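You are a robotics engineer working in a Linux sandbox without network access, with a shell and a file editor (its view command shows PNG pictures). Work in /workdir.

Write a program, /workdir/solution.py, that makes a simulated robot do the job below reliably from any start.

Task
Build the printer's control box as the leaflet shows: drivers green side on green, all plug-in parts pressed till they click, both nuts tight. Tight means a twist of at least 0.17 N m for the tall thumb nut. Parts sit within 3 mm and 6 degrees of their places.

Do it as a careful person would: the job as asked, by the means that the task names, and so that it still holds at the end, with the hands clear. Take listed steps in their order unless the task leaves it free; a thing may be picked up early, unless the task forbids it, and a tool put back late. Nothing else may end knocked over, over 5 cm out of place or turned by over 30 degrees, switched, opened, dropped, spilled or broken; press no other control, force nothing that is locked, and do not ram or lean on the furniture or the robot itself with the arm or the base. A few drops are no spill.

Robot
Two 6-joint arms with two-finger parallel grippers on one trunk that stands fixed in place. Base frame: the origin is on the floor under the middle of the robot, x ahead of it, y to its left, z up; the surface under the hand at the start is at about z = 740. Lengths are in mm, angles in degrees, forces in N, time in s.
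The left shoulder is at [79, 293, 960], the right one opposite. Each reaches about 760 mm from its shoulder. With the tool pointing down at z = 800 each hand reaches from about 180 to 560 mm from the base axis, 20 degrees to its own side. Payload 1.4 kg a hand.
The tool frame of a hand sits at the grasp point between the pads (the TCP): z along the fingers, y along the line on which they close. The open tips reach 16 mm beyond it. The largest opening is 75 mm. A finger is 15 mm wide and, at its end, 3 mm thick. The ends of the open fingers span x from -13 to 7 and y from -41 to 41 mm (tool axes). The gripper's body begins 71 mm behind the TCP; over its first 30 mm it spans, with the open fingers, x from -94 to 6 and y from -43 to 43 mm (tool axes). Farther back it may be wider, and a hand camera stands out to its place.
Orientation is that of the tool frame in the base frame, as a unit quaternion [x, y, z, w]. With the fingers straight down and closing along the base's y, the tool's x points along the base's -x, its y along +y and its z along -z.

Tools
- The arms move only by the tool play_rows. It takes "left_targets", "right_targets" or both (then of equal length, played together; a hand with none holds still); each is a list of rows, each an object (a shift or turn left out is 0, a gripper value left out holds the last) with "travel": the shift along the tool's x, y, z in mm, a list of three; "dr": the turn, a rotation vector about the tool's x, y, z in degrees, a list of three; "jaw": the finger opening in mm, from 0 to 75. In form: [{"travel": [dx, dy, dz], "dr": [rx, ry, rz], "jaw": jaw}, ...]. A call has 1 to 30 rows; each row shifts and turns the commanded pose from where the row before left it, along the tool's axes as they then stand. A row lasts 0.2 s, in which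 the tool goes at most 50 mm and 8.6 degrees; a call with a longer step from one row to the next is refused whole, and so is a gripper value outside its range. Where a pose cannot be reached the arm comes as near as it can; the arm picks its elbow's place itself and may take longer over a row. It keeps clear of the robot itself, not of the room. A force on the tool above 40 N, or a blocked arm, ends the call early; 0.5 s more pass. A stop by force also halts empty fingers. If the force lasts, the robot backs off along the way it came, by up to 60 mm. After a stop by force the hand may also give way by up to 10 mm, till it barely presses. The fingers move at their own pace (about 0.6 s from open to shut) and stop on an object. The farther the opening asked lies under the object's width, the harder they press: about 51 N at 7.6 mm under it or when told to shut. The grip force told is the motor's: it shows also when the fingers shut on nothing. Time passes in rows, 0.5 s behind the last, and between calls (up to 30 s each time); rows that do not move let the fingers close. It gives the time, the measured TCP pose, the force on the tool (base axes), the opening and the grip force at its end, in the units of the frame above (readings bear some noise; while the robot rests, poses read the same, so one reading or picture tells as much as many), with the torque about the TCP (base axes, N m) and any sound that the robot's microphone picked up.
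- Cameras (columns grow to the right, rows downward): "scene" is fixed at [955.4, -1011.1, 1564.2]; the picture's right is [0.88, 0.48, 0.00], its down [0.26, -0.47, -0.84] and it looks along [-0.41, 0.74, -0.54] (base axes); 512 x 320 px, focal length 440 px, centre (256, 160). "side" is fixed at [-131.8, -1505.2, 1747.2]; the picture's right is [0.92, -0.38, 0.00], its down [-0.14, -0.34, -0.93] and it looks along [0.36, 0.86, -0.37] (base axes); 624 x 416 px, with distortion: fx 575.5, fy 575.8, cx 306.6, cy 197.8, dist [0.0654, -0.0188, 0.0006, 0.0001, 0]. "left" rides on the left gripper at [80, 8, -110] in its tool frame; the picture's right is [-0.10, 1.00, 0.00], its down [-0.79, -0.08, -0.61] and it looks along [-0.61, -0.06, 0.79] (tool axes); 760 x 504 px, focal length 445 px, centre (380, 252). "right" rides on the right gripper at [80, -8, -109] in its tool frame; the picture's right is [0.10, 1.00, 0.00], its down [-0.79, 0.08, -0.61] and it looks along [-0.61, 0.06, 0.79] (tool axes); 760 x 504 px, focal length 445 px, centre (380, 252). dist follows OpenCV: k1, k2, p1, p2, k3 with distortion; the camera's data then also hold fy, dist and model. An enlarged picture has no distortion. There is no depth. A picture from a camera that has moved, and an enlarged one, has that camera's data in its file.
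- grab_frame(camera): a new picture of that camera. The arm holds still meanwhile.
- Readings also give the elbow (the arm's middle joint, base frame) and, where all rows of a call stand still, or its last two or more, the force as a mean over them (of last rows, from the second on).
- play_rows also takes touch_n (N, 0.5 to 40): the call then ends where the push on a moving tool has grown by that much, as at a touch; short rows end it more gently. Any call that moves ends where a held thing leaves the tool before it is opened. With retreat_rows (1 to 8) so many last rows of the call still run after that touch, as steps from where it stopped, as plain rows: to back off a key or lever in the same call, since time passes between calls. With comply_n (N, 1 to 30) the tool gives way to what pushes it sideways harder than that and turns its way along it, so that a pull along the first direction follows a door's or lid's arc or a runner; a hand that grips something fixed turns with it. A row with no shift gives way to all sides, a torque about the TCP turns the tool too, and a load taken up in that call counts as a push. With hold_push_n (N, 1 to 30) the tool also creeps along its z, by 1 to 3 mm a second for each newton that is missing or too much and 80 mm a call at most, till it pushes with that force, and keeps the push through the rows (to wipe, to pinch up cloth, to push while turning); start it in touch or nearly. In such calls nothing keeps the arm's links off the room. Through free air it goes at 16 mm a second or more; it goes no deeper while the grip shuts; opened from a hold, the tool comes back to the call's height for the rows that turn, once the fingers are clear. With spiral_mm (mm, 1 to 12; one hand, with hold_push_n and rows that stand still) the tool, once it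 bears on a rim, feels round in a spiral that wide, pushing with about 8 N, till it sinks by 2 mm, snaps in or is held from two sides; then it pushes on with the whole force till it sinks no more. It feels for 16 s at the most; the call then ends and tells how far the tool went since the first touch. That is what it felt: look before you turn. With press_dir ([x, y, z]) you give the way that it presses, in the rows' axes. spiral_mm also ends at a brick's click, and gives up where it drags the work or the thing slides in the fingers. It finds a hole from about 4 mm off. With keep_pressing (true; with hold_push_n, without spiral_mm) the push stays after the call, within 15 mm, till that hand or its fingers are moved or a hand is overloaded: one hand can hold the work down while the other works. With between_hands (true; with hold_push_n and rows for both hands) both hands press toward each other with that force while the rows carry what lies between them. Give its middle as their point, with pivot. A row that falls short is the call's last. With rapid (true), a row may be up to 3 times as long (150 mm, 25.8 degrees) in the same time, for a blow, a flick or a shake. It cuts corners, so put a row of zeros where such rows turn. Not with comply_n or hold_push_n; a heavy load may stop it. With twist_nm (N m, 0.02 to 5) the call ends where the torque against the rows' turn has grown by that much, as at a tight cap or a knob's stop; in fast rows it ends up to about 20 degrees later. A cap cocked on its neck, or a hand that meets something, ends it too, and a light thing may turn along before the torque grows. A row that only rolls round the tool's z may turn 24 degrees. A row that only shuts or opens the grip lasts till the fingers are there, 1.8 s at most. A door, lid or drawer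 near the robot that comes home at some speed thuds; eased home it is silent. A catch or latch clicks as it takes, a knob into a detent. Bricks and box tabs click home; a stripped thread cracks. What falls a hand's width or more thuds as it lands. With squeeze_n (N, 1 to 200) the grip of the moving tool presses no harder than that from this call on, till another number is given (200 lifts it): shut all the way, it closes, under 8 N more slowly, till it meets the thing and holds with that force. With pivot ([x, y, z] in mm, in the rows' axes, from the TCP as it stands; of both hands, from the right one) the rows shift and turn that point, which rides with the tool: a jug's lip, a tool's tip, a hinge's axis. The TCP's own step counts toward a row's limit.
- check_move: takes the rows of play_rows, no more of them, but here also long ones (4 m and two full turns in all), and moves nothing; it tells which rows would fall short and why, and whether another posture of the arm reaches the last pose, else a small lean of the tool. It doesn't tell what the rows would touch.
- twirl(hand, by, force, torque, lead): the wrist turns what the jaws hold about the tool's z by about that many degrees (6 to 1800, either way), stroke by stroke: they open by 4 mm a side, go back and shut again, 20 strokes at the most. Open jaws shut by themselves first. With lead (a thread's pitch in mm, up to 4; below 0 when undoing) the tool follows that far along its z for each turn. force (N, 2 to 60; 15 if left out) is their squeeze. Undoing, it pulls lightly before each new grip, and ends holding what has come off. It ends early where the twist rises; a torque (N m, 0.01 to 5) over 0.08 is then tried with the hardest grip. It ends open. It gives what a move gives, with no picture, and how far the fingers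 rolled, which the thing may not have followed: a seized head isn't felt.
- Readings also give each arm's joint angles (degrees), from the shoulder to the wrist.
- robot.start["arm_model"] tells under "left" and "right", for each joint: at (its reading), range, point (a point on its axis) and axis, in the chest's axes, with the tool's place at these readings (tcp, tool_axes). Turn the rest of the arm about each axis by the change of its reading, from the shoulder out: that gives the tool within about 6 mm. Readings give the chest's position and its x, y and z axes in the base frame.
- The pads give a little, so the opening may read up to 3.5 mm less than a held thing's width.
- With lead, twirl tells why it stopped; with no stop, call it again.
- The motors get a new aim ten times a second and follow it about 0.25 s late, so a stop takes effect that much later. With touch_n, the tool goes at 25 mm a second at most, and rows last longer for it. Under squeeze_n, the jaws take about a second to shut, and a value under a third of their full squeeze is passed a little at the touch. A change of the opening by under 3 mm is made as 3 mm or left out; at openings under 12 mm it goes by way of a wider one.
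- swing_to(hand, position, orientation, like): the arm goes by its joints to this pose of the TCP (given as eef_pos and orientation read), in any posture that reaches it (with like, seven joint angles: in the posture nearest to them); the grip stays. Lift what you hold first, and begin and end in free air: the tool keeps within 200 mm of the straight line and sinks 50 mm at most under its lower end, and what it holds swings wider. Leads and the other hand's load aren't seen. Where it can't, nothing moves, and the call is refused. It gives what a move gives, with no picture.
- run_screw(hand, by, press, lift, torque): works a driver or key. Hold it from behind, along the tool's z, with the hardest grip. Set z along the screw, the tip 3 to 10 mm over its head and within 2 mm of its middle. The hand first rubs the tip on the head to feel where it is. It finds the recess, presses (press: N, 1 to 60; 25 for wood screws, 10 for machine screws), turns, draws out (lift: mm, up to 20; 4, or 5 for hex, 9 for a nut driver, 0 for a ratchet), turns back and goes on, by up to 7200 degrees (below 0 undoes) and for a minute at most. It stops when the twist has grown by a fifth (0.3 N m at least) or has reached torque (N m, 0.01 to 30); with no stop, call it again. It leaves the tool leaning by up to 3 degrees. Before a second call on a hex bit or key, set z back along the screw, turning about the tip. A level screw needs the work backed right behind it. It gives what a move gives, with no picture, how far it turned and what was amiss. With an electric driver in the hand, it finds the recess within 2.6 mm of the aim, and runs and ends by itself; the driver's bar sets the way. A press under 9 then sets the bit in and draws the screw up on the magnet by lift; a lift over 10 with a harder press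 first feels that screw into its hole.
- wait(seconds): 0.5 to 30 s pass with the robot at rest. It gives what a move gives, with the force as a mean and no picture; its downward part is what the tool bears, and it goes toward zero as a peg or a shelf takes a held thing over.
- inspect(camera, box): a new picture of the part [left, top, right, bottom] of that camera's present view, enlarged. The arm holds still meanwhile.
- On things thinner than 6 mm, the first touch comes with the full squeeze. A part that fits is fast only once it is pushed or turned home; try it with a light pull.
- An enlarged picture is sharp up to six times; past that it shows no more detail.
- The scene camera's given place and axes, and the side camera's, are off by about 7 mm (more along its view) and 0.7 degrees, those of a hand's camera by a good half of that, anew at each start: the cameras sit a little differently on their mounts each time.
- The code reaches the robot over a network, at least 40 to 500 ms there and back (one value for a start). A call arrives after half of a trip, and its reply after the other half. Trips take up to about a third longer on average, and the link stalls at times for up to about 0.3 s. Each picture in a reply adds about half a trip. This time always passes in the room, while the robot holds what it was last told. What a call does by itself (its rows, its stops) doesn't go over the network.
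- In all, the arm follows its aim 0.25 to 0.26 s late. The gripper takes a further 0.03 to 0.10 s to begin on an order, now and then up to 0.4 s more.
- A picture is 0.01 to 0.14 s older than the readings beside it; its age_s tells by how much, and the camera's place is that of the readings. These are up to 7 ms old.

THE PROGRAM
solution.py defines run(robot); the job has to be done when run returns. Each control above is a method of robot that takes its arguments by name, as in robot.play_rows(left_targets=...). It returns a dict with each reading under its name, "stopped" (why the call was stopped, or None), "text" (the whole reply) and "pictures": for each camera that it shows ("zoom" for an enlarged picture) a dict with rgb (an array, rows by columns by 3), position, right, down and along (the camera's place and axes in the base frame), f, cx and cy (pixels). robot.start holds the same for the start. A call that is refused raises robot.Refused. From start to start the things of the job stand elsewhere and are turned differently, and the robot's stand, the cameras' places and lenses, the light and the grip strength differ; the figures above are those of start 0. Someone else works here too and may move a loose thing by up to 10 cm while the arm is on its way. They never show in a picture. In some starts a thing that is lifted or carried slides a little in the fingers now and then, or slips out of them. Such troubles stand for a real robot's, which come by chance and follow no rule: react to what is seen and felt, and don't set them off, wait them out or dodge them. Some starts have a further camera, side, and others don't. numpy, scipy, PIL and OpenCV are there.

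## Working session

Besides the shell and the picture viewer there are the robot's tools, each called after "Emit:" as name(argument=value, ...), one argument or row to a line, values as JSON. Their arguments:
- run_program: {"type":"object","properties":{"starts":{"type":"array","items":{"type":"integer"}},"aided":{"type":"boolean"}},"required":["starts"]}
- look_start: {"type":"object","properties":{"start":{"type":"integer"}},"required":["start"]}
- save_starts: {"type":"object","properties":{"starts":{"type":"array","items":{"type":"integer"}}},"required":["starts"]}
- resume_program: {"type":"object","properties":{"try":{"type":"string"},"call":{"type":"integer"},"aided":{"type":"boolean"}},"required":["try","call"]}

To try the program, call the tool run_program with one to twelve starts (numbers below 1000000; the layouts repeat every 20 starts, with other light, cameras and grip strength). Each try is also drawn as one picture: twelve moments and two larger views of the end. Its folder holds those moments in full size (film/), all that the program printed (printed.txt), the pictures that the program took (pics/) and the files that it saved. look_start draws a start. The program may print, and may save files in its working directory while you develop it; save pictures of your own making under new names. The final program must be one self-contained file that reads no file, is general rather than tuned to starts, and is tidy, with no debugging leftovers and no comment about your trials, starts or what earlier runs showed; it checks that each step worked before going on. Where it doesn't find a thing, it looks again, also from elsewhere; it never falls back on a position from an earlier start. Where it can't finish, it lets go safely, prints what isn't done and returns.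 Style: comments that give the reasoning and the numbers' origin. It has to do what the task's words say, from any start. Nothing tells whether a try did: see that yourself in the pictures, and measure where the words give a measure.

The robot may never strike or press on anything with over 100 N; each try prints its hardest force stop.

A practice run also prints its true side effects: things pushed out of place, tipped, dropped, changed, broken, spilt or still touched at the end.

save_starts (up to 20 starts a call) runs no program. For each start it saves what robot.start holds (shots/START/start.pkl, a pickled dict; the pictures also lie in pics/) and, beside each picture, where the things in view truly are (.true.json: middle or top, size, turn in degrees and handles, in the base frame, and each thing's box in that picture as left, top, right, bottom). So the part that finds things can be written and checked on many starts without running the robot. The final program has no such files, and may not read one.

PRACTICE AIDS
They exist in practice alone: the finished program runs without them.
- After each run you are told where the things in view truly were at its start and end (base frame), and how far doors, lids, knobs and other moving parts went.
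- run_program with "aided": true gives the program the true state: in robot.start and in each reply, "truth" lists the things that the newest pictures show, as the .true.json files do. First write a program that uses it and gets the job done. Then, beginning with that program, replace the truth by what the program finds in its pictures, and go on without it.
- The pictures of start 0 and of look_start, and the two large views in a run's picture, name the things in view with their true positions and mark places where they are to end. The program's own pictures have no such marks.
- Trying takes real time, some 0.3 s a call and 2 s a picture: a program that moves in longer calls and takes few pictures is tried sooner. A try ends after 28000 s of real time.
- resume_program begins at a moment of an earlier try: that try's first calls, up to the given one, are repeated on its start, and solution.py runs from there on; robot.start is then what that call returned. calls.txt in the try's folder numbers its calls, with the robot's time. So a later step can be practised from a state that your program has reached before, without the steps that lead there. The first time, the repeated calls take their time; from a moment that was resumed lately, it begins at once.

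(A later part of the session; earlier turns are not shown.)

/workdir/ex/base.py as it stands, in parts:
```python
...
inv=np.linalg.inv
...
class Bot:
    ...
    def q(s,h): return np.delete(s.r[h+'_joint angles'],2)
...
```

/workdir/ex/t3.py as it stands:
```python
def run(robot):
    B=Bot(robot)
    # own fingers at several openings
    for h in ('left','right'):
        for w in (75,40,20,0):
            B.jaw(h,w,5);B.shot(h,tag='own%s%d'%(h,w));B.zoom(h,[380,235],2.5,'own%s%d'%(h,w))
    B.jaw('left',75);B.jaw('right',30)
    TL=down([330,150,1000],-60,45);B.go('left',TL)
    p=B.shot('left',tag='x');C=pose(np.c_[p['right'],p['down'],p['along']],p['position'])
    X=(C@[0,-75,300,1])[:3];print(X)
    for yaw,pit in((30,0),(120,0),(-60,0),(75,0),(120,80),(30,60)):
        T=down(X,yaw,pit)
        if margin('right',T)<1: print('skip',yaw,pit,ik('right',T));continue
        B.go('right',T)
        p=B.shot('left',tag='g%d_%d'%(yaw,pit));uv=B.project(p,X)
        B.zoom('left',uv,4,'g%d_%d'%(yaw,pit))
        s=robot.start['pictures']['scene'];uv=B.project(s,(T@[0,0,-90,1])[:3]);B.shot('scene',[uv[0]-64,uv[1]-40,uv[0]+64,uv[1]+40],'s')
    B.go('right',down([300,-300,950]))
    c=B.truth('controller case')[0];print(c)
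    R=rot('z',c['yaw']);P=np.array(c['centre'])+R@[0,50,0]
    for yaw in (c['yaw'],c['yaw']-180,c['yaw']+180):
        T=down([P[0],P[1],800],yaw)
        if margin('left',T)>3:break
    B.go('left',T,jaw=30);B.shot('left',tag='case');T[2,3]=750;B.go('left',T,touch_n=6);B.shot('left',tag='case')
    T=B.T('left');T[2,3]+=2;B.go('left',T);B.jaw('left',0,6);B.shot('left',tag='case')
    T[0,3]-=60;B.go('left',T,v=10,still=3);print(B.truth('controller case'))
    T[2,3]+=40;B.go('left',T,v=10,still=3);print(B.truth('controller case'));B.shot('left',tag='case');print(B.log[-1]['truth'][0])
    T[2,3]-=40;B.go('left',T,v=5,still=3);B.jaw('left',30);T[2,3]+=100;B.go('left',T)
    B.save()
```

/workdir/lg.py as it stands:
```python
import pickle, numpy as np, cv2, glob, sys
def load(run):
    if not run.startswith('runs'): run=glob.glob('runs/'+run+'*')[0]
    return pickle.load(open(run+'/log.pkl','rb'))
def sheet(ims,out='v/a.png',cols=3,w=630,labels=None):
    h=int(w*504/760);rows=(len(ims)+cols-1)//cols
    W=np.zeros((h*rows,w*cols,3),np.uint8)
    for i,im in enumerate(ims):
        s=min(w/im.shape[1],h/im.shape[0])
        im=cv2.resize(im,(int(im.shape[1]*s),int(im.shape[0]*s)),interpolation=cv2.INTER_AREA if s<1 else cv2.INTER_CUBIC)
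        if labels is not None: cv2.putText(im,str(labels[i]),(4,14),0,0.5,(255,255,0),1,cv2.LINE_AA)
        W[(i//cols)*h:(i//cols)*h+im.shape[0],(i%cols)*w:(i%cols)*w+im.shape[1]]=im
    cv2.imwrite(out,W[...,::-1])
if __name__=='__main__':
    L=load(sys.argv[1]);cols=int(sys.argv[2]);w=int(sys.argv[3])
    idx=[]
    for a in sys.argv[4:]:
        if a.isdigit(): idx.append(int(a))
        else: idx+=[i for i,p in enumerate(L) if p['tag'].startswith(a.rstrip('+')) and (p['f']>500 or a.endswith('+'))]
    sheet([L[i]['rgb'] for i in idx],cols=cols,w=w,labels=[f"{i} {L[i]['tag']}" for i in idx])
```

View /workdir/v/a.png

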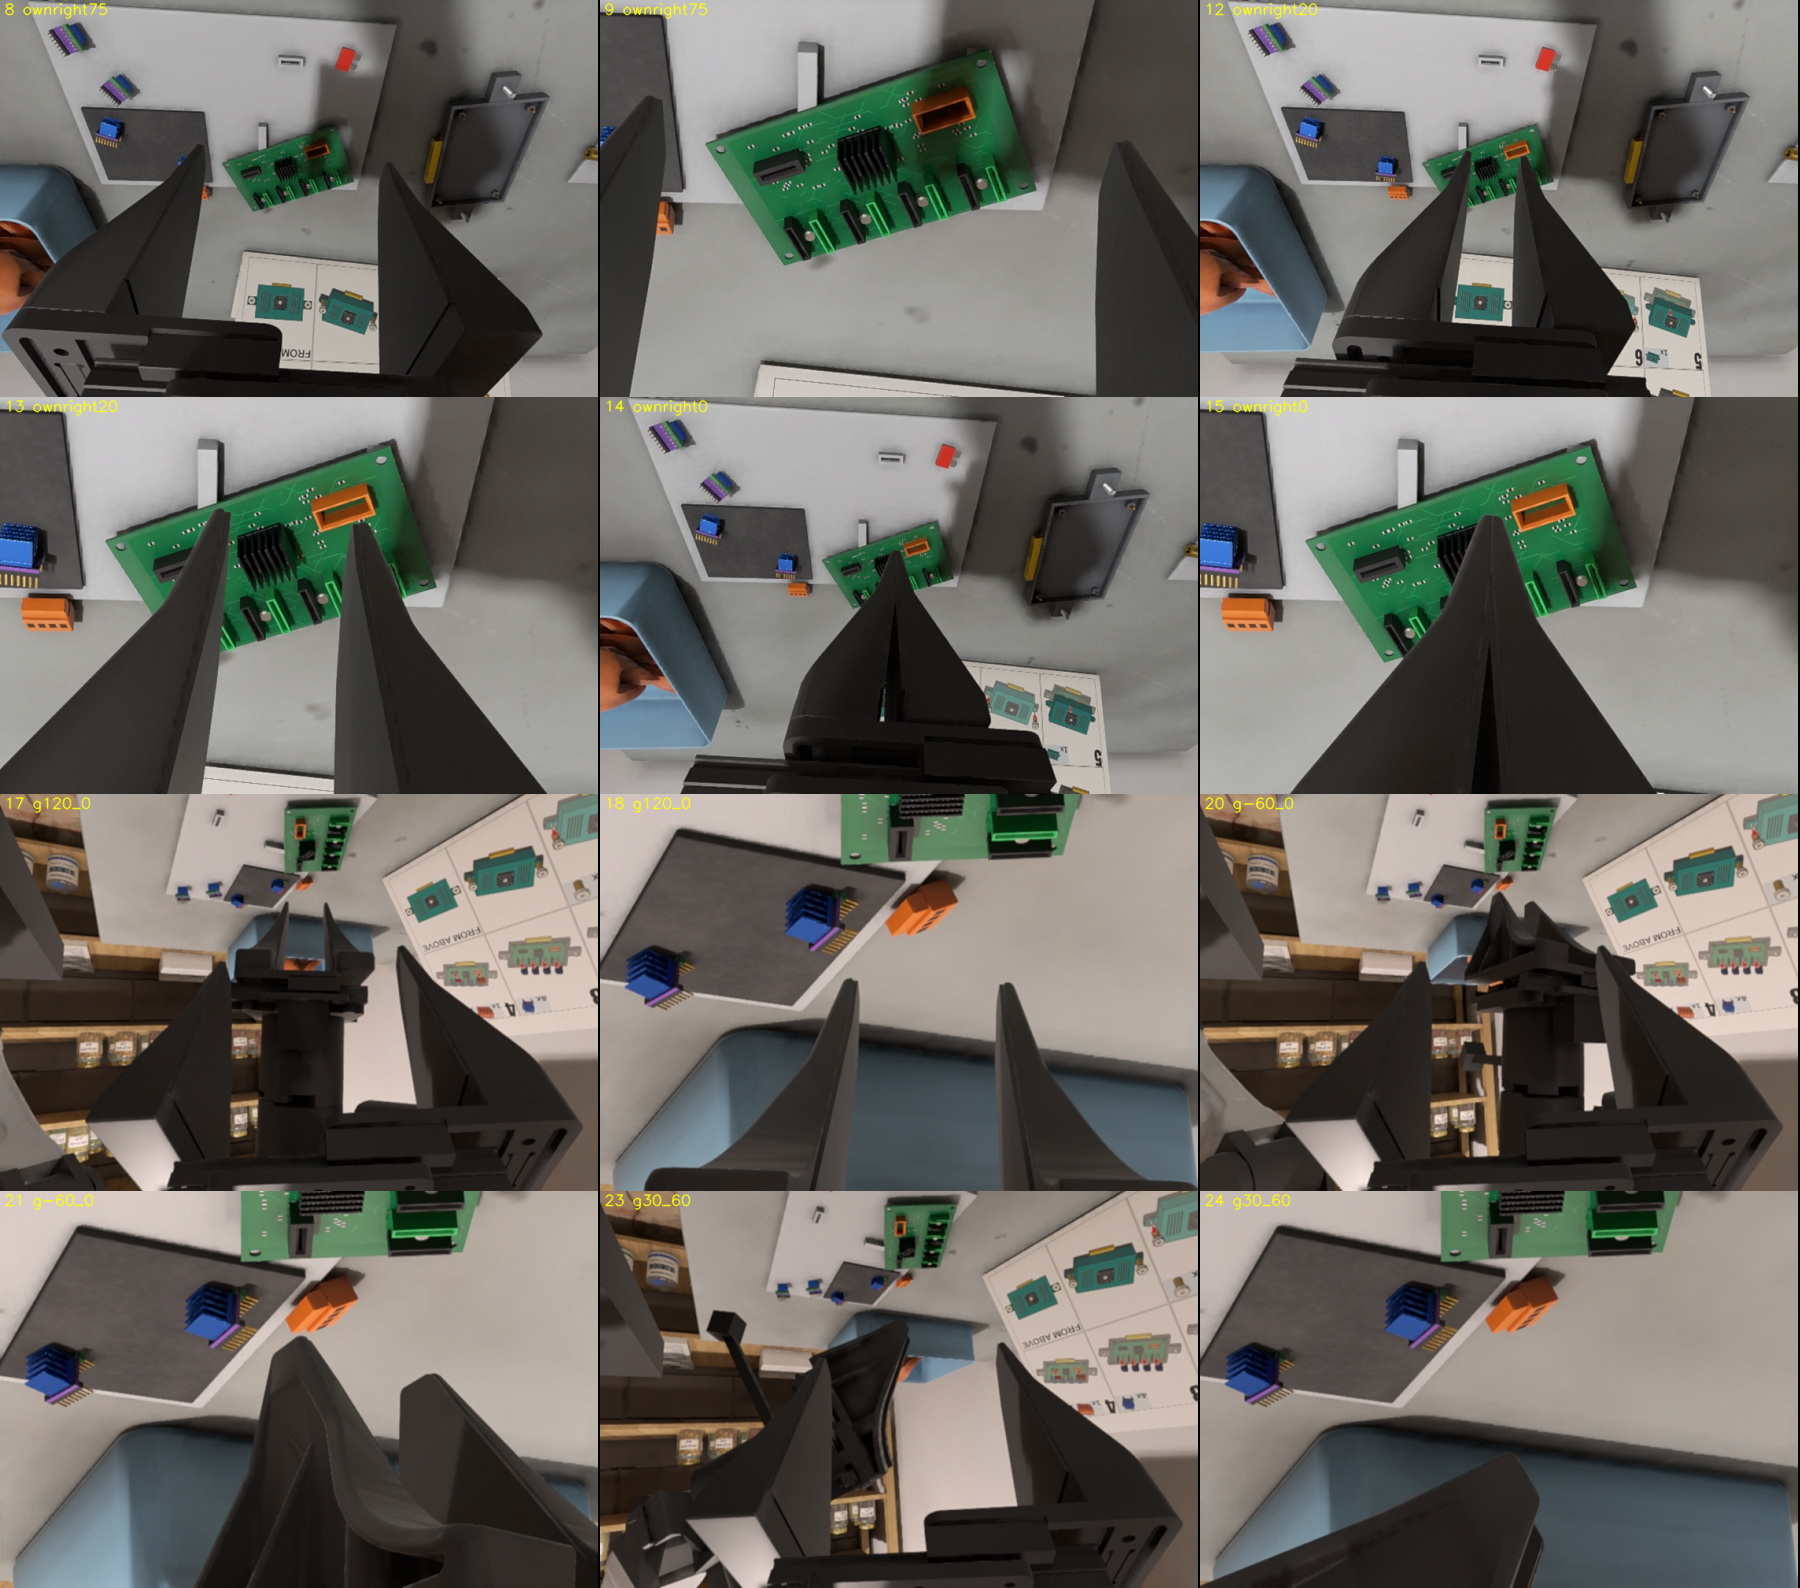

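```bash
cd /workdir; mkdir -p src; cat > src/10_geometry.py <<'E'
import itertools

import cv2
import numpy as np
from numpy.linalg import inv, norm
from scipy.spatial import ConvexHull
from scipy.spatial.transform import Rotation


# ---------------------------------------------------------------------------
# Poses: 4 x 4 matrices, millimetres and degrees
# ---------------------------------------------------------------------------

X, Y, Z = np.eye(3)


def unit(v):
    return np.asarray(v, float) / max(norm(v), 1e-9)


def turn(vector):
    """Rotation matrix of a rotation vector."""
    return cv2.Rodrigues(np.radians(np.asarray(vector, float)))[0]


def turn_of(R):
    """Rotation vector of a rotation matrix or pose."""
    return Rotation.from_matrix(R[:3, :3]).as_rotvec(degrees=True)


def pose(R=None, at=(0, 0, 0)):
    T = np.eye(4)
    if R is not None:
        T[:3, :3] = R[:3, :3]
    T[:3, 3] = at
    return T


def shift(at):
    return pose(None, at)


def spin(vector):
    return pose(turn(vector))


def carry(T, points):
    return np.asarray(points, float) @ T[:3, :3].T + T[:3, 3]


def angle(a, b):
    return np.degrees(np.arccos(np.clip(unit(a) @ unit(b), -1, 1)))


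def align(a, b):
    """The smallest rotation that takes direction a to direction b."""
    return turn(unit(np.cross(a, b)) * angle(a, b))


def heading(v):
    return np.degrees(np.arctan2(v[1], v[0]))


def blend(A, B, share):
    """The pose that lies this share of the way from A to B."""
    return pose(A[:3, :3] @ turn(share * turn_of(inv(A) @ B)),
                A[:3, 3] + share * (B[:3, 3] - A[:3, 3]))


def gap(A, B):
    """Distance and angle between two poses."""
    return norm(A[:3, 3] - B[:3, 3]), norm(turn_of(inv(A) @ B))
E
cat > src/30_shape.py <<'E'


# ---------------------------------------------------------------------------
# Shapes: unions of convex, coloured solids
# ---------------------------------------------------------------------------

BLUE, PURPLE, GREEN, TEAL, ORANGE, RED, GOLD, BLACK, GREY, UNKNOWN = range(10)


def box(colour, x, y, z):
    """A box; each extent is (from, to), or a width that is centred on 0."""
    spans = [(-e / 2, e / 2) if np.isscalar(e) else e for e in (x, y, z)]
    return colour, np.array(list(itertools.product(*spans)), float)


def rod(colour, x, y, *rings, sides=16):
    """An upright round solid through rings of (diameter, z)."""
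    a = np.linspace(0, 2 * np.pi, sides, endpoint=False)
    return colour, np.vstack([np.c_[x + d / 2 * np.cos(a), y + d / 2 * np.sin(a), 0 * a + z]
                              for d, z in rings])


def around(middle, width):
    return middle - width / 2, middle + width / 2


class Shape:
    """Solids as half spaces (for rays and clearances) and as points on their edges (for fitting)."""

    def __init__(self, solids, step=1.0):
        planes, colours, self.first, marks = [], [], [], []
        for colour, corners in solids:
            hull = ConvexHull(corners)
            _, keep, face = np.unique(hull.equations.round(4) + 0.0, axis=0,
                                      return_index=True, return_inverse=True)
            face = face.ravel() + len(planes)
            self.first.append(len(planes))
            planes += list(hull.equations[keep])
            colours += [colour] * len(keep)
            for i, k in itertools.product(range(len(face)), range(3)):
                j = hull.neighbors[i, k]
                if i < j and face[i] != face[j]:
                    a, b = corners[np.delete(hull.simplices[i], k)]
                    length = norm(b - a)
                    n = max(1, round(length / step))
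                    marks += [[*(a + (b - a) * (m + 0.5) / n), *(b - a) / length,
                               face[i], face[j], min(1, length / step)] for m in range(n)]
        self.planes = np.array(planes, np.float32)
        self.colours = np.array(colours + [UNKNOWN])
        self.owner = np.searchsorted(self.first, np.arange(len(planes)), side='right') - 1
        marks = np.array(marks)
        self.points, self.tangents, self.weights = marks[:, :3], marks[:, 3:6], marks[:, 8]
        self.faces = marks[:, 6:8].astype(int)
        self.corners = np.vstack([corners for _, corners in solids])
        self.middle = (self.corners.min(0) + self.corners.max(0)) / 2
        self.radius = norm(self.corners - self.middle, axis=1).max()

    def cast(self, origin, rays):
        """For each ray the distance (in ray lengths) to the first face and its number, -1 for none."""
        slope = self.planes[:, :3] @ np.asarray(rays, np.float32).T
        slope[slope == 0] = 1e-9
        t = -(self.planes @ np.float32([*origin, 1]))[:, None] / slope
        entry = np.where(slope < 0, t, -np.inf)
        near = np.maximum.reduceat(entry, self.first)
        far = np.minimum.reduceat(np.where(slope > 0, t, np.inf), self.first)
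        near[(near > far) | (near <= 0)] = np.inf
        solid, depth = near.argmin(0), near.min(0)
        face = np.where(self.owner[:, None] == solid, entry, -np.inf).argmax(0)
        return depth, np.where(np.isfinite(depth), face, -1)

    def clearance(self, points):
        """How far each point lies outside the shape (a lower bound; below 0 inside)."""
        height = self.planes[:, :3] @ np.float32(points).T + self.planes[:, 3:]
        return np.maximum.reduceat(height, self.first).min(0)

    def edges(self, eye, pixel):
        """The edge points that show from eye: their numbers and the colours on both sides.

        The sides are told by two rays, 1.5 pixels (of this angle, in radians) either way.
        """
        rays = self.points - eye
        normals = self.planes[self.faces, :3]
        facing = np.einsum('nkj,nj->nk', normals, rays) < 0
        sharp = np.einsum('nj,nj->n', normals[:, 0], normals[:, 1]) < 0.8
        ids = np.flatnonzero(facing.any(1) & (sharp | ~facing.all(1)))
        rays = rays[ids]
        side = np.cross(rays, self.tangents[ids])
        side *= (1.5 * pixel * norm(rays, axis=1) / (norm(side, axis=1) + 1e-9))[:, None]
        depth, face = self.cast(eye, np.vstack([rays, rays - side, rays + side]))
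        depth, face = depth.reshape(3, -1), face.reshape(3, -1)
        one, other = self.colours[face[1]], self.colours[face[2]]
        flush = (one == other) & (np.abs(self.planes[face[1]] - self.planes[face[2]]).max(1) < 0.05)
        shows = (depth[0] > 1 - 0.15 / norm(rays, axis=1)) & ~flush
        return ids[shows], one[shows], other[shows]
E
cat > src/40_vision.py <<'E'


# ---------------------------------------------------------------------------
# Pictures and the fitting of shapes to them
# ---------------------------------------------------------------------------

# Hue, its tolerance and the least saturation of the parts' colours, as the hand cameras show them.
HUES = {BLUE: (218, 20, 0.50), PURPLE: (272, 26, 0.24), GREEN: (138, 30, 0.30), TEAL: (178, 18, 0.45),
        ORANGE: (22, 11, 0.55), RED: (1, 11, 0.55), GOLD: (44, 13, 0.38)}


def ramp(value, low, high):
    return np.clip((value - low) / (high - low), 0, 1)


def colour_scores(rgb):
    """How well (0 to 1) each pixel fits each of the colours; the last axis counts the colours."""
    flat = np.float32(rgb).reshape(-1, 1, 3)
    hue, _, value = cv2.cvtColor(flat / 255, cv2.COLOR_RGB2HSV).reshape(-1, 3).T
    value = value * 255
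    # The constant keeps the grain of dark pixels from passing for colour.
    strength = (value - flat.reshape(-1, 3).min(1)) / (value + 8)
    scores = np.ones((len(hue), 10), np.float32)
    for colour, (middle, width, least) in HUES.items():
        off = np.abs((hue - middle + 180) % 360 - 180)
        scores[:, colour] = ramp(off, 1.3 * width, 0.7 * width) * ramp(strength, 0.65 * least, 1.1 * least)
    scores[:, GREY] = ramp(strength, 0.42, 0.22)
    scores[:, BLACK] = np.maximum(scores[:, GREY], ramp(value, 40, 20)) * ramp(value, 150, 70)
    return scores.reshape(*np.shape(rgb)[:-1], 10)


class View:
    """A picture with its lens; all points are in the camera's frame (right, down, along)."""

    def __init__(self, picture, white=(1, 1, 1)):
        self.f, self.centre = picture['f'], np.array([picture['cx'], picture['cy']])
        self.levels = [cv2.GaussianBlur(np.float32(picture['rgb']) / np.float32(white), (0, 0), 0.7)]
        for _ in range(4):
            self.levels.append(cv2.pyrDown(self.levels[-1]))
        self.size = np.array(picture['rgb'].shape[1::-1])

    def pixel(self, points):
        points = np.asarray(points)
        return points[..., :2] / np.maximum(points[..., 2:], 1) * self.f + self.centre

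    def ray(self, pixels):
        flat = (np.asarray(pixels, float) - self.centre) / self.f
        return np.concatenate([flat, np.ones_like(flat[..., :1])], -1)

    def holds(self, pixels, margin=3):
        return ((pixels > margin) & (pixels < self.size - margin)).all(-1)

    def colours(self, pixels, spacing=1.0):
        """Colours on a grid of pixels, smoothed to suit the grid's spacing."""
        level = int(np.clip(np.log2(max(spacing, 1)) + 0.3, 0, 4))
        grid = np.float32((pixels - 0.5) / 2 ** level)
        return cv2.remap(self.levels[level], grid, None, cv2.INTER_LINEAR, borderMode=cv2.BORDER_REPLICATE)


def hidden(points, blockers):
    """Which points (camera frame) lie behind one of the blockers, a list of (shape, pose)."""
    behind = np.zeros(len(points), bool)
    for shape, T in blockers:
        back = inv(T)
        behind |= shape.cast(back[:3, 3], points @ back[:3, :3].T)[0] < 1
    return behind


class Outline:
    """The edges of a shape that one view should show, and the search for them in it."""

    REACH = 10

    def __init__(self, shape, T, view, blockers, most=900):
        ids, one, other = shape.edges(inv(T)[:3, 3], max(1 / view.f, 1 / 1200))
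        points = carry(T, shape.points[ids])
        keep = np.flatnonzero(view.holds(view.pixel(points)) & (points[:, 2] > 20))
        keep = keep[::len(keep) // most + 1]
        keep = keep[~hidden(points[keep], blockers)]
        self.view, self.one, self.other = view, one[keep], other[keep]
        ids = ids[keep]
        self.points, self.tangents, self.weights = shape.points[ids], shape.tangents[ids], shape.weights[ids]

    def search(self, T, spread):
        """Each point's offset to its best edge (pixels), that edge's worth, and d(offset)/d(point)."""
        view, k = self.view, self.REACH
        points = carry(T, self.points)
        across = np.cross(points, self.tangents @ T[:3, :3].T)
        across /= norm(across[:, :2], axis=1, keepdims=True) + 1e-9
        spacing = max(1.0, spread / 3.5)
        steps = np.arange(-k - 2, k + 3) * spacing
        rgb = view.colours(view.pixel(points)[:, None] + across[:, None, :2] * steps[:, None], spacing)
        # Square roots even out the contrast of lit and shaded places.
        root = np.sqrt(rgb + 4)
        contrast = norm(root[:, 3:-1] - root[:, 1:-3], axis=2)
        scores, rows = colour_scores(rgb), np.arange(len(points))
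        worth = contrast / (contrast + 0.8)
        for own, across_it, part in ((self.one, self.other, slice(0, -4)), (self.other, self.one, slice(4, None))):
            fits = scores[rows, part, own]
            # The background may be anything but the bright colour that borders on it.
            stands_out = (own == UNKNOWN) & (across_it < BLACK)
            fits[stands_out] = 1 - scores[rows, part, across_it][stands_out]
            worth *= 0.15 + 0.85 * fits
        crest = np.zeros(contrast.shape, bool)
        crest[:, 1:-1] = (contrast[:, 1:-1] >= contrast[:, :-2]) & (contrast[:, 1:-1] > contrast[:, 2:])
        worth *= crest
        best = (worth * np.exp(-0.5 * (steps[2:-2] / spread) ** 2)).argmax(1).clip(1, 2 * k - 1)
        a, b, c = (contrast[rows, best + i] for i in (-1, 0, 1))
        offset = (best - k + np.clip((c - a) / (4 * b - 2 * a - 2 * c + 1e-6), -0.5, 0.5)) * spacing
        return offset, worth[rows, best] * self.weights, across * view.f / points[:, 2:]


class Fit:
    """A fitted pose; quality is the mean worth of the shape's edges there, count their number."""

    def __init__(self, T, quality, count):
        self.T, self.quality, self.count = T, quality, count


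def fit(shape, T, views, spread, blockers=(), doubt=(10, 10), rounds=3):
    """Slide a shape's edges onto the pictures' edges, starting from pose T in the camera's frame.

    spread is how far (mm) the edges are looked for at first; it halves down to a pixel or two.
    doubt (mm, degrees; one number each, or three each in the shape's axes) ties the pose to T
    where the pictures say little.
    """
    start = T
    stiffness = 1 / np.r_[np.ones(3) * doubt[0], np.radians(np.ones(3) * doubt[1])] ** 2
    finest = 1.5 * norm(carry(T, shape.middle)) / max(view.f for view in views)
    stages = np.geomspace(max(spread, finest), finest, 2 + int(np.log2(max(spread / finest, 1))))
    seen_at = None
    for reach in stages:
        if seen_at is None or max(gap(T, seen_at)) > 2:
            outlines = [o for o in (Outline(shape, T, view, blockers) for view in views) if len(o.points)]
            seen_at = T
        if not outlines:
            return Fit(start, 0, 0)
        for _ in range(rounds):
            rows, offsets, weights, scales = [], [], [], []
            for outline in outlines:
                distance = max(np.median(carry(T, outline.points)[:, 2]), 20)
                pixels = max(reach * outline.view.f / distance, 1.5)
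                offset, worth, slope = outline.search(T, pixels)
                slope = slope @ T[:3, :3]
                rows.append(np.c_[slope, np.cross(outline.points - shape.middle, slope)])
                offsets.append(offset)
                weights.append(worth)
                scales.append(np.full(len(offset), pixels))
            J, offset, worth, scale = (np.concatenate(a) for a in (rows, offsets, weights, scales))
            away = np.r_[carry(inv(T) @ start, shape.middle) - shape.middle, np.radians(turn_of(inv(T) @ start))]
            step = np.zeros(6)
            for _ in range(3):
                # Neighbouring points err alike, so about five of them count as one.
                w = 0.2 * worth / scale ** 2 / (1 + (2 * (offset - J @ step) / scale) ** 2)
                step = np.linalg.solve((J.T * w) @ J + np.diag(stiffness), (J.T * w) @ offset + stiffness * away)
            T = T @ shift(shape.middle + step[:3]) @ spin(np.degrees(step[3:])) @ shift(-shape.middle)
    total = sum(outline.weights.sum() for outline in outlines)
    return Fit(T, (worth * np.exp(-0.5 * (offset / scale) ** 2)).sum() / total, total)
E
cat > dev.py <<'E'
import pickle, glob, time, sys, os
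for _f in sorted(glob.glob('/workdir/src/[1-5]*.py')): exec(compile(open(_f).read(),_f,'exec'))
from lg import load, sheet
np.set_printoptions(precision=2,suppress=True,linewidth=170)
def camT(p): 
    u,s,vt=np.linalg.svd(np.c_[p['right'],p['down'],p['along']]);return pose(u@vt,p['position'])
def draw(p,items,im=None,col=(255,0,255),k=1):
    im=p['rgb'].copy() if im is None else im
    if k!=1 and im.shape[0]==p['rgb'].shape[0]: im=cv2.resize(im,None,fx=k,fy=k,interpolation=cv2.INTER_CUBIC)
    v=View(p)
    for shape,T in items:
        o=Outline(shape,T,v,(),most=5000)
        for u in v.pixel(carry(T,o.points)): cv2.circle(im,(int((u[0]*k-.5)*16),int((u[1]*k-.5)*16)),14,col,-1,cv2.LINE_AA,4)
    return im
def pnp(p,obj,pix):
    K=np.array([[p['f'],0,p['cx']],[0,p['f'],p['cy']],[0,0,1]])
    ok,r,t=cv2.solvePnP(np.float64(obj),np.float64(pix),K,None,flags=cv2.SOLVEPNP_SQPNP)
    r,t=cv2.solvePnPRefineLM(np.float64(obj),np.float64(pix),K,None,r,t)
    return pose(cv2.Rodrigues(r)[0],t.ravel())
def rectify(p,T,z,xr,yr,s):
    xs=np.arange(xr[0],xr[1],1/s)+.5/s;ys=np.arange(yr[1],yr[0],-1/s)-.5/s
    G=np.stack([*np.meshgrid(xs,ys),np.full((len(ys),len(xs)),z)],-1)
    v=View(p);uv=v.pixel(carry(T,G))
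    return cv2.remap(p['rgb'],np.float32(uv-.5),None,cv2.INTER_CUBIC)
def grid(im,xr,yr,s,step=10):
    im=im.copy()
    for x in range(int(np.ceil(xr[0]/step)*step),int(xr[1])+1,step):
        u=int((x-xr[0])*s);cv2.line(im,(u,0),(u,8),(255,255,0));cv2.putText(im,str(x),(u+2,18),0,.35,(255,255,0))
        for y in range(int(np.ceil(yr[0]/step)*step),int(yr[1])+1,step): cv2.circle(im,(u,int((yr[1]-y)*s)),1,(255,255,0),-1)
    for y in range(int(np.ceil(yr[0]/step)*step),int(yr[1])+1,step): cv2.putText(im,str(y),(2,int((yr[1]-y)*s)+4),0,.35,(255,255,0))
    return im
def save(im,f='v/a.png'): cv2.imwrite(f,im[...,::-1])
E
python3 - <<'E'
from dev import *
L=load('006');p=L[13];k=760/600
obj=[[64,-40,0],[-64,-40,0],[-64,40,0]]
p=L[9]
pix=np.array([[706-600,142],[989-600,49],[1037-600,192],[781-600,265]])*k
obj=[[64,-40,0],[-64,-40,0],[-64,40,0],[64,40,0]]
T=pnp(p,obj,pix);print(T, View(p).pixel(carry(T,obj))-pix)
W=camT(p)@T;print(W)
xr,yr=(-70,70),(-45,45)
a=grid(rectify(p,T,0,xr,yr,6),xr,yr,6);b=grid(rectify(p,T,8.5,xr,yr,6),xr,yr,6)
save(np.hstack([a,b]))
E
```

```text
[[ -0.94   0.33   0.04 -10.75]
 [  0.27   0.69   0.67 -29.02]
 [  0.2    0.64  -0.74 393.35]
 [  0.     0.     0.     1.  ]] [[-1.21 -0.51]
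 [ 0.83  0.09]
 [-1.33  0.07]
 [ 1.77  0.4 ]]
[[  0.43   0.9    0.07 460.61]
 [ -0.9    0.43   0.05 -86.26]
 [  0.01  -0.08   1.   740.43]
 [  0.     0.     0.     1.  ]]
```

View /workdir/v/a.png

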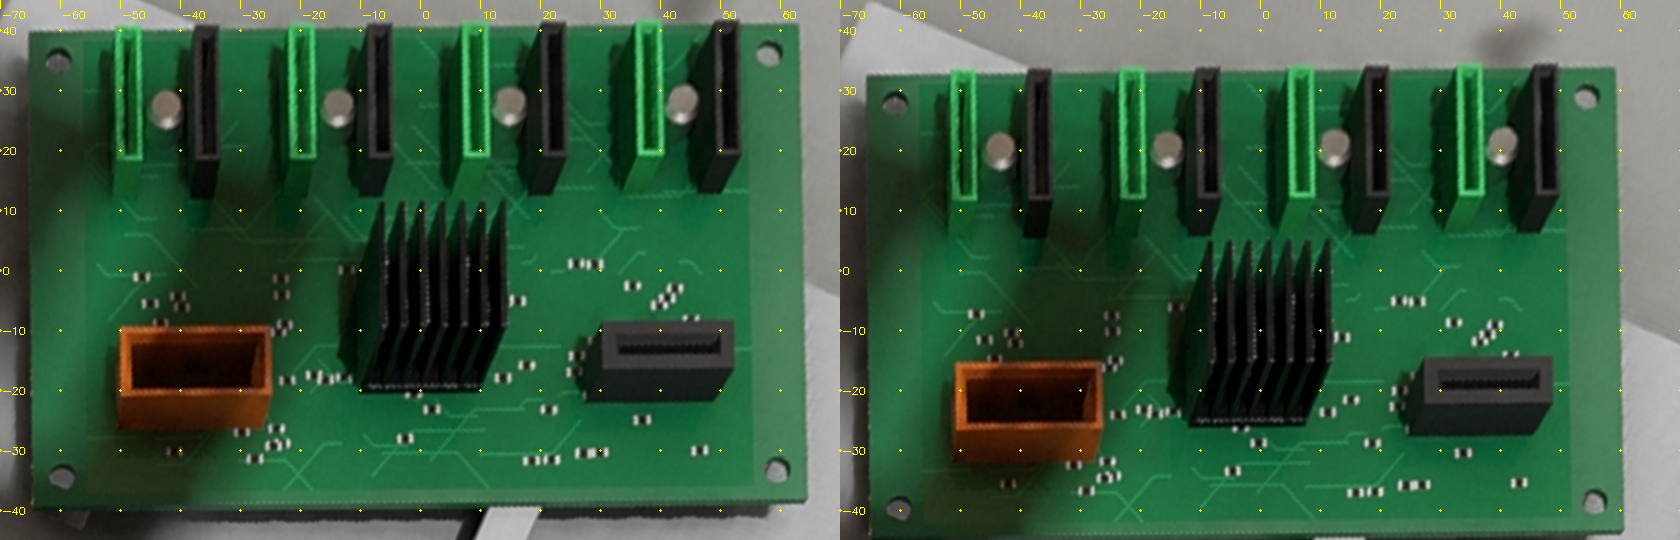

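```bash
cd /workdir; cat >> src/40_vision.py <<'E'


def sphere(n):
    """n directions spread evenly (a Fibonacci spiral)."""
    i = np.arange(n)
    z = 1 - (2 * i + 1) / n
    a = i * np.pi * (3 - np.sqrt(5))
    return np.c_[np.sqrt(1 - z * z) * np.cos(a), np.sqrt(1 - z * z) * np.sin(a), z]


class Templates:
    """Coarse colour maps of a shape from 240 sides (13 degrees apart), to find it in any attitude."""

    CELLS, SLIDE = 28, 7
    SIDES = [align(d, Z) for d in sphere(240)]

    def __init__(self, shape, rolls=24):
        self.shape, self.rolls, self.maps = shape, np.arange(rolls) * 360 / rolls, {}
        self.cell = 2 * shape.radius / self.CELLS
        self.colours = sorted(set(shape.colours) - {GREY, UNKNOWN})
        # Dark says less than a bright colour does, since shadows are dark too.
        self.worth = np.float32([0.3 if colour == BLACK else 1 for colour in self.colours])

    def side(self, i):
        if i not in self.maps:
            far, R = 12 * self.shape.radius, self.SIDES[i]
            ticks = (np.arange(2 * self.CELLS) + 0.5 - self.CELLS) * self.cell / 2
            rays = np.stack(np.broadcast_arrays(ticks, ticks[:, None], far), -1).reshape(-1, 3)
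            colour = self.shape.colours[self.shape.cast(self.shape.middle - far * R[2], rays @ R)[1]]
            fine = (colour == np.array(self.colours)[:, None]) * self.worth[:, None]
            self.maps[i] = np.float32(fine.reshape(-1, self.CELLS, 2, self.CELLS, 2).mean((2, 4)).ravel())
        return self.maps[i]

    def guesses(self, view, place, allowed=None, count=8):
        """The most likely poses near place (camera frame), as (score, pose), best first.

        allowed tells from a stack of rotations which of them can be.
        """
        ticks = (np.arange(self.CELLS + 2 * self.SLIDE) + 0.5 - self.CELLS / 2 - self.SLIDE) * self.cell
        flat = np.stack(np.broadcast_arrays(ticks, ticks[:, None], 0), -1)
        found = []
        for roll in self.rolls:
            axes = align(Z, place) @ turn(Z * roll)
            turns = axes @ np.array(self.SIDES)
            sides = np.flatnonzero(allowed(turns)) if allowed else np.arange(len(turns))
            if not len(sides):
                continue
            pixels = view.pixel(place + flat @ axes.T)
            scores = colour_scores(view.colours(pixels, self.cell * view.f / norm(place)))[..., self.colours]
            scores = (scores - 0.4) * view.holds(pixels, 0)[..., None]
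            windows = np.lib.stride_tricks.sliding_window_view(scores, (self.CELLS,) * 2, (0, 1))
            match = windows.reshape((2 * self.SLIDE + 1) ** 2, -1) @ np.array([self.side(i) for i in sides]).T
            for k in np.argsort(-match.max(0))[:12]:
                row, column = divmod(match[:, k].argmax(), 2 * self.SLIDE + 1)
                middle = place + axes @ [column - self.SLIDE, row - self.SLIDE, 0] * self.cell
                found.append((match[:, k].max(), pose(turns[sides[k]], middle) @ shift(-self.shape.middle)))
        best = []
        for score, T in sorted(found, key=lambda item: -item[0]):
            if len(best) < count and all(gap(T, other)[1] > 24 for _, other in best):
                best.append((score, T))
        return best
E
cat > models_dev.py <<'E'
from dev import *
def driver(hw=2.54,hl=20.3,hh=2.5,row=6.35,pw=15.24,pl=20.3,pt=1.6,pin=0.8,pinl=6,pitch=2.54,sw=14,sl=14,s0=5.1,s1=7.1,s2=17.1,fin=1.0,bump=0.8):
    S=[box(PURPLE,pw,pl,(hh,hh+pt)),box(BLUE,sw,sl,(s0,s1))]
    S+=[box(BLUE,around(k*(sw-fin)/4,fin),sl,(s1,s2)) for k in range(-2,3)]
    for s,c in((-1,GREEN),(1,BLACK)):
        S+=[box(c,around(s*row,hw),hl,(0,hh)),box(c,around(s*row,hw),hl,(hh+pt,hh+pt+bump))]
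        S+=[box(GOLD,around(s*row,pin),around((k-3.5)*pitch,pin),(-pinl,0)) for k in range(8)]
    return S
def terminal(w=22,t=11,h=13,pw=21,p0=-3.5,p1=3.5,pl=8.5,sq=3.4,sz=5,pitch=5.08,sd=3.4,sy=0):
    S=[box(ORANGE,w,t,(0,h)),box(ORANGE,pw,(p0,p1),(-pl,0))]
    for k in range(4):
        S+=[box(BLACK,around((k-1.5)*pitch,sq),(-t/2-.1,-t/2+.1),around(sz,sq)),rod(GREY,(k-1.5)*pitch,sy,(sd,h-.1),(sd,h+.1),sides=12)]
    return S
def fuse(w=19,t=5,h=12.5,bw=5.2,bt=1.0,bl=6.5,bx=4.65):
    return [box(RED,w,t,(0,h))]+[box(GREY,around(s*bx,bw),bt,(-bl,0)) for s in(-1,1)]
def nut(d=14,l=30,D=23,h=42,b=6.4):
    return [rod(GOLD,0,0,(d,0),(d,l),sides=24),rod(GREY,0,0,(D,l),(D,h),sides=24),rod(BLACK,0,0,(b,h-.1),(b,h+.1))]
def card(w=128,l=80,t=1.6,px=28,row=6.35,sy=23,sw=4.4,sl=22.3,sh=8.5,mw=3,ml=21,hw=20,hl=20,hy=-10,hh=16.4,fin=1,
         tx=-38,ty=-21,tw=25,tl=11,th=9,tmw=23,tml=9,fx=38,fy=-18,fw=22,fl=7.5,fh=9,fmw=17,fml=3,cd=6,ch=6,hx=59,hyy=35,hd=4.4):
    S=[box(GREEN,w,l,(-t,0))]
    for k in range(4):
        x=(k-1.5)*px
        for s,c in((-1,GREEN),(1,BLACK)):
            S+=[box(c,around(x+s*row,sw),around(sy,sl),(0,sh)),box(c,around(x+s*row,mw),around(sy,ml),(sh-.1,sh+.06))]
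        S+=[rod(GREY,x,sy,(cd,ch-.3),(cd,ch))]
    S+=[box(BLACK,around(k*(hw-fin)/6,fin),around(hy,hl),(0,hh)) for k in range(-3,4)]
    S+=[box(ORANGE,around(tx,tw),around(ty,tl),(0,th)),box(ORANGE,around(tx,tmw),around(ty,tml),(th-.1,th+.06))]
    S+=[box(BLACK,around(fx,fw),around(fy,fl),(0,fh)),box(BLACK,around(fx,fmw),around(fy,fml),(fh-.1,fh+.06))]
    S+=[rod(GREY,a*hx,b*hyy,(hd,-.1),(hd,.06),sides=12) for a in(-1,1) for b in(-1,1)]
    return S
def case(w=142,l=94,h=13,wall=4,fl=3,ex=98,ew=26,eh=10,sx=85,sd=6,st=29,bw=60,by=-57,bh=9,hx=59,hy=35,pd=8,ph=9,nd=3.2,nt=15):
    S=[box(BLACK,w,l,(0,fl)),box(GOLD,bw,(by,-l/2),(0,bh))]
    for s in(-1,1):
        S+=[box(BLACK,w,(s*l/2,s*(l/2-wall)),(fl,h)),box(BLACK,(s*w/2,s*(w/2-wall)),l,(fl,h)),box(BLACK,(s*w/2,s*ex),ew,(0,eh)),rod(GREY,s*sx,0,(sd,eh),(sd,st))]
        for b in(-1,1): S+=[rod(BLACK,s*hx,b*hy,(pd,fl),(pd,ph)),rod(GOLD,s*hx,b*hy,(nd,ph),(nd,nt),sides=12)]
    return S
def hood(w=144,l=96,h=35,fw=40,fh=45,fx=0,fy=0,sx=85,ed=24,e0=0,e1=4,hd=7,hub=11):
    S=[box(TEAL,w,l,(0,h)),box(BLACK,around(fx,fw),around(fy,fw),(h,fh)),rod(GREY,fx,fy,(hub,fh-.1),(hub,fh+.1))]
    for s in(-1,1): S+=[rod(TEAL,s*sx,0,(ed,e0),(ed,e1),sides=24),rod(BLACK,s*sx,0,(hd,e1-.1),(hd,e1+.06))]
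    return S
import inspect as _i
from scipy.optimize import least_squares
def defaults(fn): return {k:float(v.default) for k,v in _i.signature(fn).parameters.items()}
def refine(fn,P,groups,fixed,step,spread=1.0,iters=3,prior=1.0):
    """groups: list of [pictures sharing a camera pose, T]"""
    names=[k for k in P if k not in fixed];P=dict(P)
    for it in range(iters):
        sol=fn(**P);sh=Shape(sol,step);C=sh.corners;own=np.concatenate([[i]*len(c) for i,(_,c) in enumerate(sol)])
        dC=[(np.vstack([c for _,c in fn(**{**P,k:P[k]+.01})])-C)/.01 for k in names]
        dP=np.zeros((len(sh.points),3,len(names)))
        for i,(x,t) in enumerate(zip(sh.points,sh.tangents)):
            ids=np.flatnonzero(own==sh.owner[sh.faces[i,0]]);d=C[ids]-x;s=d@t;on=norm(d-s[:,None]*t,axis=1)<1e-4
            a,b=ids[on][s[on].argmin()],ids[on][s[on].argmax()];f=-s[on].min()/(s[on].max()-s[on].min())
            dP[i]=np.array([(1-f)*D[a]+f*D[b] for D in dC]).T
        key={tuple(p):i for i,p in enumerate(sh.points)}
        n=len(names);H=np.zeros((n+6*len(groups),)*2);g=np.zeros(len(H));H[:n,:n]+=np.eye(n)/prior**2;q=[];data=[]
        for gi,G in enumerate(groups):
            vs=[View(p) for p in G[0]];F=fit(sh,G[1],vs,spread);G[1]=T=F.T;q.append(F.quality)
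            for v in vs:
                o=Outline(sh,T,v,(),2000)
                if not len(o.points):continue
                px=max(2,spread*.6*v.f/norm(T[:3,3]));off,w,sl=o.search(T,px);sl=sl@T[:3,:3];ids=[key[tuple(p)] for p in o.points]
                J=np.zeros((len(off),len(H)));J[:,:n]=np.einsum('nj,njk->nk',sl,dP[ids]);J[:,n+6*gi:n+6*gi+6]=np.c_[sl,np.cross(o.points,sl)]
                data.append((J,off,w,px))
            H[n+6*gi:n+6*gi+6,n+6*gi:n+6*gi+6]+=np.eye(6)*1e-3
        x=np.zeros(len(H))
        for k in range(8):
            HH=H.copy();g=np.zeros(len(H))
            for J,off,w,px in data:
                s=max(1,px/2**(k/2));ww=.2*w/(1+((off-J@x)/s)**2);HH+=(J.T*ww)@J;g+=(J.T*ww)@off
            x=np.linalg.solve(HH,g)
        for k,d in zip(names,x): P[k]+=d
        for gi,G in enumerate(groups):
            s=x[n+6*gi:n+6*gi+6];G[1]=G[1]@shift(s[:3])@spin(np.degrees(s[3:]))
    sd=np.sqrt(np.diag(inv(HH)))
    print('quality',np.round(q,2));print(', '.join(f'{k}={P[k]:.2f}'+('?' if s>.15 else '') for k,s in zip(names,sd)))
    return P
def find(sh,tp,ps,place,allowed=None,spread=2,count=8):
    vs=[View(p) for p in ps];G=tp.guesses(vs[0],place,allowed,count)
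    Fs=[fit(sh,T,vs,spread,doubt=(15,15)) for s,T in G]
    return sorted(Fs,key=lambda F:-F.quality)
E
python3 - <<'E'
from models_dev import *
sh=Shape(driver(),1.0);tp=Templates(sh)
ims=[];groups=[]
for run in('005_start3','005_start19'):
  L=load(run)
  for i,p in enumerate(L):
    if p['tag'].startswith('drv') and p['f']>500:
        v=View(p);s=colour_scores(v.levels[2])[...,[BLUE,PURPLE]].sum(-1)
        if s.sum()<500: continue
        c=np.array(np.nonzero(s>.5)).mean(1)[::-1]*4
        t=time.time();Fs=find(sh,tp,[p],unit(v.ray(c))*165)
        print(run,i,'%.1fs'%(time.time()-t),[round(F.quality,2) for F in Fs],Fs[0].T[:3,3])
        groups.append([[p],Fs[0].T]);ims.append(draw(p,[(sh,Fs[0].T)]))
pickle.dump(groups,open('v/drv.pkl','wb'))
sheet(ims,cols=5,w=380)
E
```

```text
005_start3 19 6.6s [np.float64(0.5), np.float64(0.19), np.float64(0.16), np.float64(0.16), np.float64(0.15), np.float64(0.13), np.float64(0.13), np.float64(0.1)] [  5.55 -49.89 166.51]
005_start3 21 2.6s [np.float64(0.47), np.float64(0.23), np.float64(0.23), np.float64(0.22), np.float64(0.22), np.float64(0.22), np.float64(0.21), np.float64(0.2)] [  3.66 -43.11 158.8 ]
005_start3 23 2.7s [np.float64(0.38), np.float64(0.25), np.float64(0.18), np.float64(0.18), np.float64(0.11), np.float64(0.1), np.float64(0.1), np.float64(0.07)] [  3.54 -34.96 158.63]
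005_start3 25 2.7s [np.float64(0.4), np.float64(0.25), np.float64(0.24), np.float64(0.2), np.float64(0.16), np.float64(0.14), np.float64(0.11), np.float64(0.1)] [  3.01 -41.97 157.09]
005_start19 11 3.7s [np.float64(0.28), np.float64(0.23), np.float64(0.21), np.float64(0.19), np.float64(0.17), np.float64(0.13), np.float64(0.12), np.float64(0.11)] [ -6.55 -55.93 171.43]
005_start19 13 1.9s [np.float64(0.49), np.float64(0.34), np.float64(0.25), np.float64(0.21), np.float64(0.17), np.float64(0.16), np.float64(0.15), np.float64(0.12)] [-12.93 -58.76 179.87]
005_start19 15 1.9s [np.float64(0.27), np.float64(0.24), np.float64(0.21), np.float64(0.17), np.float64(0.16), np.float64(0.14), np.float64(0.13), np.float64(0.1)] [ -4.26 -48.07 182.62]
005_start19 17 1.8s [np.float64(0.37), np.float64(0.34), np.float64(0.25), np.float64(0.21), np.float64(0.2), np.float64(0.1), np.float64(0.07), np.float64(0.06)] [ -6.09 -43.75 151.64]
005_start19 19 1.9s [np.float64(0.36), np.float64(0.13), np.float64(0.13), np.float64(0.09), np.float64(0.08), np.float64(0.08), np.float64(0.06), np.float64(0.06)] [  0.93 -45.98 173.31]
005_start19 21 1.7s [np.float64(0.29), np.float64(0.29), np.float64(0.23), np.float64(0.13), np.float64(0.12), np.float64(0.11), np.float64(0.09), np.float64(0.06)] [ -9.11 -57.18 168.37]
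005_start19 23 1.6s [np.float64(0.43), np.float64(0.1), np.float64(0.08), np.float64(0.07), np.float64(0.06), np.float64(0.06), np.float64(0.06), np.float64(0.06)] [-10.76 -42.89 173.77]
```

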